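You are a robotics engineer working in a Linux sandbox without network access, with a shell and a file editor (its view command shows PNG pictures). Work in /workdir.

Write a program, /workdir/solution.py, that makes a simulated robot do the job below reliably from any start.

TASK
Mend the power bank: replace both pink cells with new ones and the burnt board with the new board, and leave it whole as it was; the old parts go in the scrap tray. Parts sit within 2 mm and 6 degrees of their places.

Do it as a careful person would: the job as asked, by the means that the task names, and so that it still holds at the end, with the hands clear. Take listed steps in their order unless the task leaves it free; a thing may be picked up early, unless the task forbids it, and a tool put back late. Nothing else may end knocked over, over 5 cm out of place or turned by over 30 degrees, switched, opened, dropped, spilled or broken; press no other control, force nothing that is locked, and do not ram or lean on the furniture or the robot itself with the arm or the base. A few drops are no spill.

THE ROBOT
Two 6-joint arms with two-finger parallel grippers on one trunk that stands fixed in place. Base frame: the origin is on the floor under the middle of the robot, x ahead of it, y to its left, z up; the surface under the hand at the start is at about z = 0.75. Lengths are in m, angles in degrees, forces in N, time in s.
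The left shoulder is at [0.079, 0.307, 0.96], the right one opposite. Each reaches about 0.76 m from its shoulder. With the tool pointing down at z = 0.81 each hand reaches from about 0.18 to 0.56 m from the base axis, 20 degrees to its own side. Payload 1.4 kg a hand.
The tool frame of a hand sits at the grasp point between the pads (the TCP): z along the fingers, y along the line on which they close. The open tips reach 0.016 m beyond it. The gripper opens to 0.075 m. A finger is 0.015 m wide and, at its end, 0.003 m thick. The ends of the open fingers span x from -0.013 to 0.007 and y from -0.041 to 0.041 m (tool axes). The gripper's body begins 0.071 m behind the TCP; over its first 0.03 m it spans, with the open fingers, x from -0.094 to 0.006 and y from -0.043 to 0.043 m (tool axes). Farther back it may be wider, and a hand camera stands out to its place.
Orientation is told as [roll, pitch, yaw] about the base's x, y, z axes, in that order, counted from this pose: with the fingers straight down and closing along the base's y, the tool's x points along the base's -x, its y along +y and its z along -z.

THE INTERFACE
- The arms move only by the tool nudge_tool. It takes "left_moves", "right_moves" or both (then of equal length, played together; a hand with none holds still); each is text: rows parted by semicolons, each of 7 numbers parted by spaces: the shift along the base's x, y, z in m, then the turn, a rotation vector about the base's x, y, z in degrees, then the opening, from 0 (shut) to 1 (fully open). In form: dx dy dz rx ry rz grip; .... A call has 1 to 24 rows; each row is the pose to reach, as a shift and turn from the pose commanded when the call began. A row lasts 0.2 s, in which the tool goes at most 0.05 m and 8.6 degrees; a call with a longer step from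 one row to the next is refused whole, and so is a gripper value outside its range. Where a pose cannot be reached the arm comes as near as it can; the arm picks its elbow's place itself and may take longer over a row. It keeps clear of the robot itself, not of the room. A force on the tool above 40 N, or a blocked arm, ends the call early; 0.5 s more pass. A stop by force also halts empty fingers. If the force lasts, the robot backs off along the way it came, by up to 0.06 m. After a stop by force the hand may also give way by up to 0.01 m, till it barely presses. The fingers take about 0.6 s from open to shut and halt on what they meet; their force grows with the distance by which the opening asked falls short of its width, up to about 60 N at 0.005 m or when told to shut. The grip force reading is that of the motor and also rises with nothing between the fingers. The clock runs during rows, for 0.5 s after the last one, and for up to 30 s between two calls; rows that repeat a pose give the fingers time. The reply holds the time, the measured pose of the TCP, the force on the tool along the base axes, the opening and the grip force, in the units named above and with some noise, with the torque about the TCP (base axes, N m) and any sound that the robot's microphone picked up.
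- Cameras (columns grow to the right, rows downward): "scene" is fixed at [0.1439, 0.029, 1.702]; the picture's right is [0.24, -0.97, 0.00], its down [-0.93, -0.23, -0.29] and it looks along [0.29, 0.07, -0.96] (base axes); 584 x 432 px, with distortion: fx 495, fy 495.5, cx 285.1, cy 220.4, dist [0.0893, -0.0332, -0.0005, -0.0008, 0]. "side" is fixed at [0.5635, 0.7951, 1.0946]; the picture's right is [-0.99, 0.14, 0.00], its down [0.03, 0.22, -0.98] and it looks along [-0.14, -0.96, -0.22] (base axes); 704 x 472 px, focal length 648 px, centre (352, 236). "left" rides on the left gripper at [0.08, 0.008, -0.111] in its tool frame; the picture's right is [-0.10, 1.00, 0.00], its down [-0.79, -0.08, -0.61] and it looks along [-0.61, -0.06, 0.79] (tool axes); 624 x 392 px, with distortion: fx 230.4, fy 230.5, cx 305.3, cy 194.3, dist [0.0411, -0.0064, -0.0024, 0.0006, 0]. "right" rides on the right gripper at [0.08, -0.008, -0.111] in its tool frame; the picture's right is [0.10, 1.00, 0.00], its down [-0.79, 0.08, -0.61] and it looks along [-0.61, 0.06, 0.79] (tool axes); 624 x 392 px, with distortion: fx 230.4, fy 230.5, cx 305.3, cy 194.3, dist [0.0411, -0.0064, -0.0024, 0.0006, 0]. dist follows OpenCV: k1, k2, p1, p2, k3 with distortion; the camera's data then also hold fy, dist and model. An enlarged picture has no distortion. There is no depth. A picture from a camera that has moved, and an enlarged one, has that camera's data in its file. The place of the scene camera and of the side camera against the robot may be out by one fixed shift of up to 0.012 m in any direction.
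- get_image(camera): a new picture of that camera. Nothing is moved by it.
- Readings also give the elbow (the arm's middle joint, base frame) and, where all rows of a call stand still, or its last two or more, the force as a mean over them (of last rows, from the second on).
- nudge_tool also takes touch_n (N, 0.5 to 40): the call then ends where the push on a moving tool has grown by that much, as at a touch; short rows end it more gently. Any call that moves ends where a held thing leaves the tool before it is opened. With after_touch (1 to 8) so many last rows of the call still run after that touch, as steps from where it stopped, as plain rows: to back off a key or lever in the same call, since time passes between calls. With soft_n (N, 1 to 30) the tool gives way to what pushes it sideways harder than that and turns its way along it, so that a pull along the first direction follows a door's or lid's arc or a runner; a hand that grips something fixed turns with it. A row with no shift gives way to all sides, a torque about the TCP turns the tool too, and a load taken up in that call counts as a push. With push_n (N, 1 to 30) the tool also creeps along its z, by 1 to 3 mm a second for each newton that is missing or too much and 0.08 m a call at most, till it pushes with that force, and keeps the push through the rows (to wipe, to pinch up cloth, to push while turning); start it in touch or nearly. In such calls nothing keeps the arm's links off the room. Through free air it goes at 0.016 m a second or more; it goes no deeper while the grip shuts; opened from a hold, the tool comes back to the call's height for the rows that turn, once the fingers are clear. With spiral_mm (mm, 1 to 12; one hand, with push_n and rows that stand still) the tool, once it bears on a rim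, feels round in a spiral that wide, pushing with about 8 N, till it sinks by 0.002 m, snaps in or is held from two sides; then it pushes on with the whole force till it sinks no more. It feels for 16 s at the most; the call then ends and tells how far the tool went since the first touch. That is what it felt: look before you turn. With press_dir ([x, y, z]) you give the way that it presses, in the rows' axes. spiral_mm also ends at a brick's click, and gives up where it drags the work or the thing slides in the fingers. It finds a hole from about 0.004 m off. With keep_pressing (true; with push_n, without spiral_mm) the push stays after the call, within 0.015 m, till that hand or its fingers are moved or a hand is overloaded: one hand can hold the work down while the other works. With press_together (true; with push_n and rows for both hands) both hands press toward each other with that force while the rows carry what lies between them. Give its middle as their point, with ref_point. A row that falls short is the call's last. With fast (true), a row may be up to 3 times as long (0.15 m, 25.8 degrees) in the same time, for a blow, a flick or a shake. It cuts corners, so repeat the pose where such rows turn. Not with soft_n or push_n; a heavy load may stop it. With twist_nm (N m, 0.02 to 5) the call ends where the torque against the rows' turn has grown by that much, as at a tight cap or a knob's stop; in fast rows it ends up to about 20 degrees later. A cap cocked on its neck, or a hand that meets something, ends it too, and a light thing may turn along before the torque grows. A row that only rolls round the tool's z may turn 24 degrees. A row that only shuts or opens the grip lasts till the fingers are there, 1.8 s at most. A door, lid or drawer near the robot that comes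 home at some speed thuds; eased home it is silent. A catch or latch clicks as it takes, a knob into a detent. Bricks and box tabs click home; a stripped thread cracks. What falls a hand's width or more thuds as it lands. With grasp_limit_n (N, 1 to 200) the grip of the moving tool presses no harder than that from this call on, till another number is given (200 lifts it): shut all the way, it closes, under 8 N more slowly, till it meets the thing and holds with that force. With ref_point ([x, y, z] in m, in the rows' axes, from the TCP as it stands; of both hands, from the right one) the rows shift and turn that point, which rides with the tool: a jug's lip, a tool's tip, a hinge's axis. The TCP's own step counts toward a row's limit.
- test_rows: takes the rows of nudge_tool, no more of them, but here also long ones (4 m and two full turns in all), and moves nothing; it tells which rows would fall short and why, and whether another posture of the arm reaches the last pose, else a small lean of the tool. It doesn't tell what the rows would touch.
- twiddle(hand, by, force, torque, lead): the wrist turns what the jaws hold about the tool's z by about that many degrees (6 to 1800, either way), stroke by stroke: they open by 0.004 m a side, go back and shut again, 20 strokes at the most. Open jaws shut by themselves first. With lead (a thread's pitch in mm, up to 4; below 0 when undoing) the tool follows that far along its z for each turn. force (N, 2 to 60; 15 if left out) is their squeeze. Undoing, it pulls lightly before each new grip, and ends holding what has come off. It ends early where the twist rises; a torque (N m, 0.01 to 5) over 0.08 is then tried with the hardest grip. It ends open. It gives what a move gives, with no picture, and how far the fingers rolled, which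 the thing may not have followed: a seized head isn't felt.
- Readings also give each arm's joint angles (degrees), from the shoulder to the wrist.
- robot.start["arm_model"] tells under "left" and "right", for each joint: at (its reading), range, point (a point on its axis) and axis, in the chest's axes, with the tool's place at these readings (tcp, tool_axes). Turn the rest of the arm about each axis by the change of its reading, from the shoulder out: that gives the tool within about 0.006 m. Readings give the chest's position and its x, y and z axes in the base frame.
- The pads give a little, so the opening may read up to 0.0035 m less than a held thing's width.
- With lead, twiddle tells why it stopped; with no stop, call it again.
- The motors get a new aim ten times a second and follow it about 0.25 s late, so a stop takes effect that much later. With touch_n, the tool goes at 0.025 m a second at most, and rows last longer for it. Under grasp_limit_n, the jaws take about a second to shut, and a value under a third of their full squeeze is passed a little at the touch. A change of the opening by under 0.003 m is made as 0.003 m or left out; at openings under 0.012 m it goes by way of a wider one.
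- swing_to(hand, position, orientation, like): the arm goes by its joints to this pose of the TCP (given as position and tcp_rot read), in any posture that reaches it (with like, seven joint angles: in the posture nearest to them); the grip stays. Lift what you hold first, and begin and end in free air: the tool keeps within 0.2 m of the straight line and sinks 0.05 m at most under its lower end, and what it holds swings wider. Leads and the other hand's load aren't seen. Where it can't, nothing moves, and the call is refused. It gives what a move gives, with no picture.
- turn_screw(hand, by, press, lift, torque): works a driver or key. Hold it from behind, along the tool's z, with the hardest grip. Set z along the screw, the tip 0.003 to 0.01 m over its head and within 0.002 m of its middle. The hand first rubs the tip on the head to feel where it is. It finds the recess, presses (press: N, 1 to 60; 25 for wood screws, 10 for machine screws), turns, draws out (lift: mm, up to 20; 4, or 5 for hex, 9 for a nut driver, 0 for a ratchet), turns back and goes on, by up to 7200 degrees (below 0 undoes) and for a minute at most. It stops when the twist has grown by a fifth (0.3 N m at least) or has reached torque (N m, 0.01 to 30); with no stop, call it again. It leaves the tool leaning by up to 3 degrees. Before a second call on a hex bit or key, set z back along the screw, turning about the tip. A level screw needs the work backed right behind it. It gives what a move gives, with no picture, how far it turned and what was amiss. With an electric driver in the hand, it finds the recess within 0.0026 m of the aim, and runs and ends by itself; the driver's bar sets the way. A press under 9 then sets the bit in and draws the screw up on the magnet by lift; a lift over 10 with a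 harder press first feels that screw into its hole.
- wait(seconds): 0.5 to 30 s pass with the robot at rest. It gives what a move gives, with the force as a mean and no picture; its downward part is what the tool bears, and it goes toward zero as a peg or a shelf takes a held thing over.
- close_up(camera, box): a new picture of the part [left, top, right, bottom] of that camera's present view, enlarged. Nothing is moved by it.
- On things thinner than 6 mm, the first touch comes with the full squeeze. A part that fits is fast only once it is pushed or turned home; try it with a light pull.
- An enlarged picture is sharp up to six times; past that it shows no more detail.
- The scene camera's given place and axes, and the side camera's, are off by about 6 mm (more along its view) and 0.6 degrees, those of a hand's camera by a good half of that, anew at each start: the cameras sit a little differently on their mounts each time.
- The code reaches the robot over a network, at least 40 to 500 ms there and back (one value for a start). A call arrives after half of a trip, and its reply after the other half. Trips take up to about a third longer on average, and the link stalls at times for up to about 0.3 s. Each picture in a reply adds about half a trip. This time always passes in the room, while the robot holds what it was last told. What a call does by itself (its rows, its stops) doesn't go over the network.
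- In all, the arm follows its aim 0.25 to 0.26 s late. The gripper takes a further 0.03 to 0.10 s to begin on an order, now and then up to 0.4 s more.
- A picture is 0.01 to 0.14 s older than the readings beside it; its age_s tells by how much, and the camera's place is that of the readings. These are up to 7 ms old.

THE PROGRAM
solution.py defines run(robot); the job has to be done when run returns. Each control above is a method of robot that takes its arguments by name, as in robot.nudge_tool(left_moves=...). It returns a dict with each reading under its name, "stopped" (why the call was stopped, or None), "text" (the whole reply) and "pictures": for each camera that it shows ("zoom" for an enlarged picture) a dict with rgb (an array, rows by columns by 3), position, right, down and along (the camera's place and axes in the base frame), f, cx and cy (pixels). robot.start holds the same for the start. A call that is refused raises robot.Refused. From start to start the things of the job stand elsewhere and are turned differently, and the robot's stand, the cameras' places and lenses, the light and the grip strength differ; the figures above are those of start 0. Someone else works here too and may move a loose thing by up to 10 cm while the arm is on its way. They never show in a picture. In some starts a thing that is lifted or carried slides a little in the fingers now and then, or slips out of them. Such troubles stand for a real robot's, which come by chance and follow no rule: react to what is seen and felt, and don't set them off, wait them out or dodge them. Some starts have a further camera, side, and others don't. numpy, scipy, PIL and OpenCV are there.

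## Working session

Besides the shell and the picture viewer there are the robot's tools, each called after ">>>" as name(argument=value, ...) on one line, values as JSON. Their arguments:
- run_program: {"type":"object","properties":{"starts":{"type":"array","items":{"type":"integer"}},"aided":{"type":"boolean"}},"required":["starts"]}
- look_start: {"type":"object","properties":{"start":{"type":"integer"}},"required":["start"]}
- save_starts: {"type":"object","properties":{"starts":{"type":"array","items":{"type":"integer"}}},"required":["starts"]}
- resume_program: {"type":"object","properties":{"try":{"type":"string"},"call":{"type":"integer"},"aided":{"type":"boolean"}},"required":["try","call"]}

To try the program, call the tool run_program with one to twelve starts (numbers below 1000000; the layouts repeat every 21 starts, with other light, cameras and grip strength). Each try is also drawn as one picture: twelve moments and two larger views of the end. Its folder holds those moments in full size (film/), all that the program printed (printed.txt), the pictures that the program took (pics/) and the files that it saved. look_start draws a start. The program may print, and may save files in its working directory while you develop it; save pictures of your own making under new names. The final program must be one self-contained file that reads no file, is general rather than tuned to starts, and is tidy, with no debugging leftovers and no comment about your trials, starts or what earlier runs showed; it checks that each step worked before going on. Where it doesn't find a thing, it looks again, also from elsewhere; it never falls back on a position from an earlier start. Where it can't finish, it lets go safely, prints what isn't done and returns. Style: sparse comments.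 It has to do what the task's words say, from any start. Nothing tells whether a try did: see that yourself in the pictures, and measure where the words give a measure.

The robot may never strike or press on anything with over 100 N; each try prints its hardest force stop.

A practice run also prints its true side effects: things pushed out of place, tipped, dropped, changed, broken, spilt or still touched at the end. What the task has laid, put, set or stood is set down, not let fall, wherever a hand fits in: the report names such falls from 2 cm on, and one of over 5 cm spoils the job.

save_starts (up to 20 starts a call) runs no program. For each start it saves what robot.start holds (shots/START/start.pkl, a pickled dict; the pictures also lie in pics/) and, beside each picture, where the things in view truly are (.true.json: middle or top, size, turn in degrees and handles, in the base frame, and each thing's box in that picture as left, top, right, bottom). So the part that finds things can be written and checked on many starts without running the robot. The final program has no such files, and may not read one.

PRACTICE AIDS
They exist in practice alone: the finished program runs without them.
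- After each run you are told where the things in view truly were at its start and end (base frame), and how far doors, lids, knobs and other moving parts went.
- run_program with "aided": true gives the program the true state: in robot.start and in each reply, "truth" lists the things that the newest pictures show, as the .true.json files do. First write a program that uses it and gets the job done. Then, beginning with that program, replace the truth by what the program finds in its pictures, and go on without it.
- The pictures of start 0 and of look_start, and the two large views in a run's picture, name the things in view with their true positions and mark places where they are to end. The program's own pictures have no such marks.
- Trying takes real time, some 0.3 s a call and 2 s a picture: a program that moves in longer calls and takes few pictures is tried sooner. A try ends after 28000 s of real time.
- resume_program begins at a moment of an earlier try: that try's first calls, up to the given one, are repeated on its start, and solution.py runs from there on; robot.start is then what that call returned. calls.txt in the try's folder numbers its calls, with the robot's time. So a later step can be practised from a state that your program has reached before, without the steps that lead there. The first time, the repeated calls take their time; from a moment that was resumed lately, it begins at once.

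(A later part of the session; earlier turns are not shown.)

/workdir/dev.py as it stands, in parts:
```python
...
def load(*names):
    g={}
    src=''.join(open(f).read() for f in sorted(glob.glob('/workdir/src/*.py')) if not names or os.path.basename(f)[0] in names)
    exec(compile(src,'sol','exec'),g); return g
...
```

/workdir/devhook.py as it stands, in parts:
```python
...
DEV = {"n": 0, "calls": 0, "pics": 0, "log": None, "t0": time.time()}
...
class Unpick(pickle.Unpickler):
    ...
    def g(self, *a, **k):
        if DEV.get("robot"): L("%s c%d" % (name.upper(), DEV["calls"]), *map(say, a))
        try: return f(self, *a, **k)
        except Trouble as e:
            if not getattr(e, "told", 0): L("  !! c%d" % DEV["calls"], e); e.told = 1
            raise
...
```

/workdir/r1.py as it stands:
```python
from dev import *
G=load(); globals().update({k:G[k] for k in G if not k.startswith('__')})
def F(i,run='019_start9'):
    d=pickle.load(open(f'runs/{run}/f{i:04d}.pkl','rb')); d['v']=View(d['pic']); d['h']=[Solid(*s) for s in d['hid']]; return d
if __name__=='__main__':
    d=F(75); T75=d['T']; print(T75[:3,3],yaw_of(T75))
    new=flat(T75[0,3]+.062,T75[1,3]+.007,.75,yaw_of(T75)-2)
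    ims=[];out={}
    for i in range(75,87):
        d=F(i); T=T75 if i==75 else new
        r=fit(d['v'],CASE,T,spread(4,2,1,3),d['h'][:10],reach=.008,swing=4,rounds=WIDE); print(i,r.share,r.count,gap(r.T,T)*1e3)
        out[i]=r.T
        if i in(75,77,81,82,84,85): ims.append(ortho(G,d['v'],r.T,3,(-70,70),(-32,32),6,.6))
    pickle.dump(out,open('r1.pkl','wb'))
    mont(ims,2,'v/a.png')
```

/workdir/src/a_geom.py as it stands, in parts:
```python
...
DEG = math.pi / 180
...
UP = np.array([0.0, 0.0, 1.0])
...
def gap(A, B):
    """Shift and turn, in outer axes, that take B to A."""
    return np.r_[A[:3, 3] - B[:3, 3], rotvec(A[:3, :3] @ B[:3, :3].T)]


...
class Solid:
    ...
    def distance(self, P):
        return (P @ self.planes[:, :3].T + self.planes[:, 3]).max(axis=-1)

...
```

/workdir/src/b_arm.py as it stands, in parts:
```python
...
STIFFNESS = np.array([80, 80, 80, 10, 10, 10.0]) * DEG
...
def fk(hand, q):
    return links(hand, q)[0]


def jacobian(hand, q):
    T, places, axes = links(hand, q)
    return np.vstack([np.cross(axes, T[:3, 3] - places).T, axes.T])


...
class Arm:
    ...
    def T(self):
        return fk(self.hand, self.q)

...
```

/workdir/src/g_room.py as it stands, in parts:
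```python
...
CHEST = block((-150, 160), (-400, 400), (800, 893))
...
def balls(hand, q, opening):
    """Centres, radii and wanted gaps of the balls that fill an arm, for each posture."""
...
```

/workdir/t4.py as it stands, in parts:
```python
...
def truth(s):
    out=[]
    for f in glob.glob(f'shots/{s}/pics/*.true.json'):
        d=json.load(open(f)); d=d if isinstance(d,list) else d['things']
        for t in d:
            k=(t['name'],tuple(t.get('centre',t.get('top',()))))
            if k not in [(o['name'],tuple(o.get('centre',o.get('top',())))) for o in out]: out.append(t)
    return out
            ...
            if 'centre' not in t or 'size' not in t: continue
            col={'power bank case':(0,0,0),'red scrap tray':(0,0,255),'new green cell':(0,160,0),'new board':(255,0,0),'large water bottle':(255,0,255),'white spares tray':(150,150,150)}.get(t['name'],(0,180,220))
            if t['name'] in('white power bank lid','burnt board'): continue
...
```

```bash
cd /workdir && ./lg 033_start6 1 400 | grep -v "^  way" | sed -n '1,4p;12,13p;22,23p;33,60p'; echo; ./lg 033_start4 1 400 | grep "^[A-Z]\|!!\|TRUE" | grep -v HOLD
```

```text
PICK_UP c29 power bank [right cost 2.3 B tilt 0 roll 0 last [ 325. -125.] -50]
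  down [ 0.2 -0.3 -0.3 0.4 -0.2 -0.1] q [ 22. 67. 48. 65. 89. -61.] F [ 0.5 -0.4 -2.6]
  grip 0 -> 57.6
SET_DOWN c84 power bank  
  press 25  -> [ 1.5 -0.9 -3.2 -0.5 -0.6 0.4]
  down [-0.2 0.6 0.5 -0.2 0.2 -0.2] q [ 59. 39. 104. 1. 91. 7.] F [ 0.8 -1.3 -2.5]
HOLD_CASE c167 right 
  down [-0.9 0.4 -1.2 0.1 0.5 0.1] q [ 15. 43. 94. 55. 66. -29.] F [-0.6 1.2 -3.8]
PULL_OUT c237 pink cell [left cost 3.5 A tilt -35 roll 0 last [417. -40.] -38]
HOLD_CASE c237 right 
  down [ 1.1 0.2 -1.2 0.1 -0.2 0. ] q [ 15. 43. 95. 54. 66. -28.] F [-0.5 0.4 -3. ]
  press 25  -> [ 1.5 -0.1 -3.1 -0.5 -0.5 0.3]
  down [-0.4 0.1 0.6 -0.3 -0.2 0. ] q [ 57. 40. 104. 0. 90. 5.] F [ 0.2 -0.2 -0.6]
  >> c279 nudge_tool  heard: pop
  grip 0 -> 16.6
  grip 31 -> 30.7
  !! c284 the pink cell did not come loose
RECOVER c284
PULL_OUT c288 pink cell [left cost 3.5 A tilt -35 roll 0 last [417. -40.] -38]
HOLD_CASE c288 right 
  down [-0.1 -0.2 -1.2 -0.1 -0.2 0.1] q [ 15. 43. 95. 54. 66. -29.] F [-0.3 0.3 -1.8]
  press 25  -> [ 1.6 -0.6 -3.3 -0.4 -0.5 0.3]
  down [ 1.5 -0.3 0.5 -0. -0.3 -0.1] q [ 57. 40. 103. 0. 90. 5.] F [ 0.1 -0.3 -0.7]
  grip 0 -> 16.6
  grip 31 -> 30.7
  !! c333 the pink cell did not come loose
RECOVER c333
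PULL_OUT c337 pink cell [left cost 3.4 A tilt -35 roll 0 last [417. -40.] -38]
HOLD_CASE c337 right 
  down [ 0.3 0.4 -1.2 0.1 0.1 0.1] q [ 15. 43. 94. 55. 66. -28.] F [-0.4 0.2 -2.8]
  press 25  -> [ 1.9 -0.7 -3.2 -0.4 -0.5 0.3]
  down [-0.5 0.9 0.2 0.1 0. 0. ] q [ 57. 40. 104. 0. 90. 5.] F [ 0.1 0. -0.2]
  grip 0 -> 17.0
  grip 31 -> 31.0
  !! c379 the pink cell did not come loose
RECOVER c379

PULL_OUT c39 lid [left cost 3.8 A tilt -30 roll 0 mat [ 440. -160.] -45]
SET_DOWN c106 lid  
PULL_OUT c127 cell clip [left cost 1.1 A tilt -25 roll 0 mat [400. -60.] 15]
SET_DOWN c200 cell clip  
PULL_OUT c215 pink cell [left cost 11.2 A tilt -25 roll 0 mat [ 440. -140.] -60]
SET_DOWN c288 pink cell  
PICK_UP c303 pink cell [right cost 0.2 A tilt -25 roll 0 last [589. -90.] 13]
SET_DOWN c355 pink cell  scrap tray
PICK_UP c370 new cell [right cost 11.4 B tilt -18 roll -10 mat [ 420. -140.] -60]
SET_DOWN c411 new cell  
PICK_UP c431 new cell [left cost 0.2 A tilt -25 roll 0 last [472. -10.] -81]
PUT_IN c469 new cell left cell
   TRUE [-1.  0.  0.] yaw -1 tilt 1
PULL_OUT c503 pink cell [left cost 13.0 A tilt -25 roll 0 mat [ 440. -140.] -45]
SET_DOWN c564 pink cell  
PICK_UP c579 pink cell [right cost 2.2 A tilt -25 roll 0 last [ 612. -113.] 28]
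SET_DOWN c623 pink cell  scrap tray
PICK_UP c642 new cell [left cost 18.0 B tilt -18 roll -10 mat [ 420. -120.] 120]
SET_DOWN c662 new cell  
PICK_UP c677 new cell [right cost 4.7 B tilt 0 roll 0 last [443. -13.] -82]
PUT_IN c716 new cell right cell
   TRUE [-0. -0.  0.] yaw 0 tilt 5
PULL_OUT c770 burnt board [left cost 17.8 A tilt -25 roll 0 mat [ 420. -140.] -60]
SET_DOWN c804 burnt board  
PICK_UP c824 burnt board [right cost 6.8 A tilt -40 roll 0 last [639. -57.] 43]
SET_DOWN c868 burnt board  scrap tray
PICK_UP c893 new board [left cost 0.0 A tilt -18 roll 0 last [451.  40.] -83]
PUT_IN c923 new board board
   TRUE [-0.  0.  0.] yaw 0 tilt 0
PICK_UP c951 cell clip [left cost 0.0 A tilt -18 roll 0 last [456. -10.] -83]
PUT_IN c968 cell clip clip
   TRUE [0. 0. 0.] yaw -1 tilt 0
PICK_UP c998 lid [left cost 0.2 A tilt -25 roll 0 last [455.   4.] -83]
PUT_IN c1017 lid lid
   TRUE [-0. -0.  1.] yaw 1 tilt 0
AT lid lid [454. 5. 758.] -82 err [-13.3 -2.2] -1
AT cell clip clip [456. -9. 760.] -82
AT pink cell  [588. -84. 763.] 13 err [-18.9 -5.8] 1
AT pink cell  [ 611. -107. 764.] 28 err [-18. -6.2] 1
AT burnt board  [650. -47. 779.] 43 err [-49.1 -52.1] 5
AT power bank  [456. -9. 750.] -82 err [-13.4 -2. ] 0
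AT scrap tray  [603. -87. 749.] 133
AT new cell left cell [472. -7. 763.] -82 err [-13.5 -3. ] 0
AT new cell right cell [440. -11. 763.] -82 err [-12.2 -2.4] 0
AT new board board [449. 41. 758.] -82 err [-12.2 -3.1] 0
BOTTLE [ 820. -396. 750.]
```

```bash
cd /workdir && grep -A22 "SET_DOWN c868" runs/033_start4/log.txt | cut -c1-150; grep -A14 "PULL_OUT c237" runs/033_start6/log.txt | tail -3;  grep -B6 -A3 "c279" runs/033_start6/log.txt | cut -c1-150; ls runs/033_start4/film | head -3
```

```text
SET_DOWN c868 burnt board  scrap tray
  way right cost 0.0 top 80
    wait
    wait
    wait
    f140 r m:scrap tray 0.86 87 [-3.7 -0.1 -0.3 0.3 -0. -0.1]
    wait
    wait
    wait
    f141 r held:burnt board 0.58 75 [ 0.1 1.2 0.5 0.6 -0.2 0.2]
    f142 r m:scrap tray 0.88 89 [-1.3 0.6 -0.3 0.4 -0.2 0. ]
  down [15.4 -2.6 21.2 -0.6 -4.3 0.4] q [ 21. 66. 53. 15. 74. -17.] F [ 5.6 1.4 -13.4]
  press 4 z 25.4 -> z 29.3
  press 2 z 29.3 -> z 30.7
  grip 52 -> 52.4
PICK_UP c893 new board [left cost 0.0 A tilt -18 roll 0 last [451.  40.] -83]
  way right cost 0.0 top 365
  way left cost 0.0 top 356
    f143 l m:new board 0.85 156 [ -2.2 -0.4 -12. 1.6 0.4 -0.6]
    wait
    wait
    wait
    f144 l m:new board 0.73 134 [-0.8 -0.1 -1.8 0.5 -0. 0.2]
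  down [ 1.1 0.2 -1.2 0.1 -0.2 0. ] q [ 15. 43. 95. 54. 66. -28.] F [-0.5 0.4 -3. ]
  press 25  -> [ 1.5 -0.1 -3.1 -0.5 -0.5 0.3]
  way left cost 0.0 top 359
    f52 l m:power bank 0.81 423 [0.4 1.3 0.6 0.3 0.3 0.1]
    wait
    f53 l m:power bank 0.79 480 [-0.3 0.2 -0.2 0.1 0.1 0. ]
    f54 l m:power bank 0.76 416 [ 0.4 0.4 -0. 0. 0.1 0.1]
    f55 l m:power bank 0.71 388 [-0.1 0. -0.5 0.1 0. 0.1]
  down [-0.4 0.1 0.6 -0.3 -0.2 0. ] q [ 57. 40. 104. 0. 90. 5.] F [ 0.2 -0.2 -0.6]
  >> c279 nudge_tool  heard: pop
  grip 0 -> 16.6
  grip 31 -> 30.7
  !! c284 the pink cell did not come loose
00_0s.png
01_47s.png
02_98s.png
```

```bash
cd /workdir && sed -n 868,884p runs/033_start4/calls.txt | tr '\n' ';'; ls runs/033_start4/pics | awk -F_ '$1>=868 && $1<=884' | grep json | head -20; ls runs/033_start4/pics | tail -3; for s in 0 1 3 4 5 6; do echo $s $(grep -c "^    wait" runs/033_start$s/log.txt); done; python3 - <<'E'
from t4 import truth
import inspect,t4
print(inspect.getsource(t4.truth))
E
```

```text
868 1201.0 s wait;869 1205.6 s nudge_tool;870 1205.8 s close_up;871 1207.3 s wait;872 1207.6 s close_up;873 1209.0 s wait;874 1209.2 s close_up;875 1210.7 s wait;876 1212.6 s nudge_tool;877 1212.9 s close_up;878 1214.3 s wait;879 1214.5 s close_up;880 1216.0 s wait;881 1216.2 s close_up;882 1217.7 s wait;883 1219.6 s nudge_tool;884 1221.7 s nudge_tool;878_zoom.json
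881_zoom.json
883_zoom.json
994_zoom.png
997_zoom.json
997_zoom.png
0 52
1 81
3 5
4 229
5 28
6 120
def truth(s):
    out=[]
    for f in glob.glob(f'shots/{s}/pics/*.true.json'):
        d=json.load(open(f)); d=d if isinstance(d,list) else d['things']
        for t in d:
            k=(t['name'],tuple(t.get('centre',t.get('top',()))))
            if k not in [(o['name'],tuple(o.get('centre',o.get('top',())))) for o in out]: out.append(t)
    return out
```

```bash
cd /workdir && ls runs/033_start4/pics | grep -c png; ls runs/033_start4/pics | grep "json" | grep -v true | sort -n | awk -F_ '$1>=860 && $1<=900' | while read f; do python3 -c "
import json,sys;d=json.load(open('runs/033_start4/pics/$f'));print('$f',d['position'],d.get('age_s'),d['along'])"; done; python3 - <<'E'
from r1 import *
import io
exec(open('devhook.py').read().split('_fit = fit')[0].split('# ======== DEV ONLY')[1], G)
import sys
for f in ('s0868','s0824'):
    j=G['undump'](f'runs/033_start4/{f}.pkl')
    a=j.arms[1]; print(j.link.now['right_position'], j.link.now['right_tcp_rot'], j.sight.lenses['right'].eye*1e3,j.sight.lenses['left'].eye*1e3)
E
```

```text
319
863_zoom.json [0.4452, 0.162, 0.8893] 0.018 [0.0969, -0.9063, -0.4113]
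878_zoom.json [0.3396, -0.0562, 0.8877] 0.021 [0.6285, -0.6698, -0.3955]
881_zoom.json [0.3396, -0.0563, 0.8878] 0.035 [0.6286, -0.6699, -0.3952]
883_zoom.json [0.3396, -0.0563, 0.8879] 0.036 [0.6287, -0.67, -0.3949]
888_zoom.json [0.3256, -0.033, 0.8686] 0.031 [0.7518, -0.6284, -0.1998]
890_zoom.json [0.3256, -0.033, 0.8686] 0.022 [0.7518, -0.6283, -0.1999]
892_zoom.json [0.3255, -0.033, 0.8685] 0.036 [0.7519, -0.6283, -0.1999]
895_zoom.json [0.3247, -0.0322, 0.837] 0.021 [0.7481, -0.6343, -0.1952]
897_zoom.json [0.3246, -0.0322, 0.837] 0.036 [0.7481, -0.6343, -0.1952]
899_zoom.json [0.3246, -0.0322, 0.8369] 0.017 [0.7481, -0.6343, -0.1952]
[0.4249, -0.1208, 0.8177] [6.0, -40.8, -49.4] [  80.8   -6.3 -109.8] [  79.9    7.7 -110.2]
[0.2651, -0.342, 1.1214] [0.3, -27.6, -12.2] [  80.8   -6.3 -109.8] [  79.9    7.7 -110.2]
```

```bash
cd /workdir && cat > t9.py <<'E'
from r1 import *
np.set_printoptions(precision=0,suppress=True,linewidth=150)
q=np.array([34,27,132,-6,63,53.]);h='right'; d=jacobian(h,q)[:3].T@(-25*UP)/STIFFNESS
for t in (0,.5,.7,1):
    P,r,w=balls(h,q+t*d,0); g=(CHEST.distance(P)-r)*1e3; i=np.argsort(g)[:3]; print(t,i,g[i],P[i]*1e3)
print(len(r))
for h,q in (("right",[15,60,71,39,45,10]),("right",[15,43,95,54,66,-28])):
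    q=np.array(q,float); J=jacobian(h,q)[:3]; d=J.T@(-25*UP)/STIFFNESS
    print(h,q,d.round(1),(gap(fk(h,q+d),fk(h,q))*np.repeat([1e3,1/DEG],3)).round(0))
from t4 import truth
for s in range(20):
    t={x['name']:x for x in truth(s)}
    f=lambda n:(np.array(t[n]['centre'][:2])*1e3,t[n]['yaw']) if n in t else None
    print(s,*f('power bank case'),*(f('red scrap tray') or ()))
E
python3 t9.py
```

```text
0 [37 36 35] [11. 56. 87.] [[196. -68. 891.]
 [234. -70. 882.]
 [265. -73. 877.]]
0.5 [37 36 35] [-5. 39. 70.] [[180. -82. 866.]
 [217. -86. 856.]
 [248. -91. 849.]]
0.7 [37 36 35] [-13.  31.  62.] [[172. -88. 858.]
 [209. -94. 846.]
 [240. -99. 839.]]
1 [37 36 35] [-24.  19.  50.] [[ 161. -100.  846.]
 [ 197. -107.  834.]
 [ 228. -113.  826.]]
48
right [15. 60. 71. 39. 45. 10.] [ 0.  8.  4. -2. 17. -4.] [ -34.  -53. -104.  -19.    3.    2.]
right [ 15.  43.  95.  54.  66. -28.] [  0.   5.   2. -12.   7.  -3.] [ 21. -16. -56.  -5.  -7.   4.]
0 [ 455. -157.] -107.0 [368. -40.] -66.0
1 [493.  57.] -110.0 [517. -83.] 92.0
2 [376.  -5.] -123.0 [ 355. -165.] -90.0
3 [305.  38.] -100.0 [ 305. -115.] -90.0
4 [473. -10.] -79.0 [612. -86.] -46.0
5 [ 444. -125.] 178.0 [392.  80.] -154.0
6 [ 523. -149.] -100.0 [426. -41.] 126.0
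7 [364. -60.] -72.0 [ 355. -215.] -90.0
8 [383. -85.] -144.0 [ 535. -170.] -172.0
9 [412. -57.] -92.0 [ 405. -215.] -90.0
10 [461. -65.] -79.0 [635. -92.] -38.0
11 [329. -10.] -128.0 [507. -31.] -107.0
12 [364. -78.] -129.0 [ 526. -109.] 128.0
13 [ 503. -114.] -154.0 [354. -37.] 50.0
14 [ 486. -126.] -108.0 [ 305. -265.] -90.0
15 [342.  27.] -131.0 [ 355. -115.] -90.0
16 [328. -71.] -116.0 [ 305. -215.] -90.0
17 [550. 118.] -47.0
18 [378.   4.] -54.0 [ 355. -165.] -90.0
19 [ 450. -155.] -103.0 [ 305. -215.] -90.0
```

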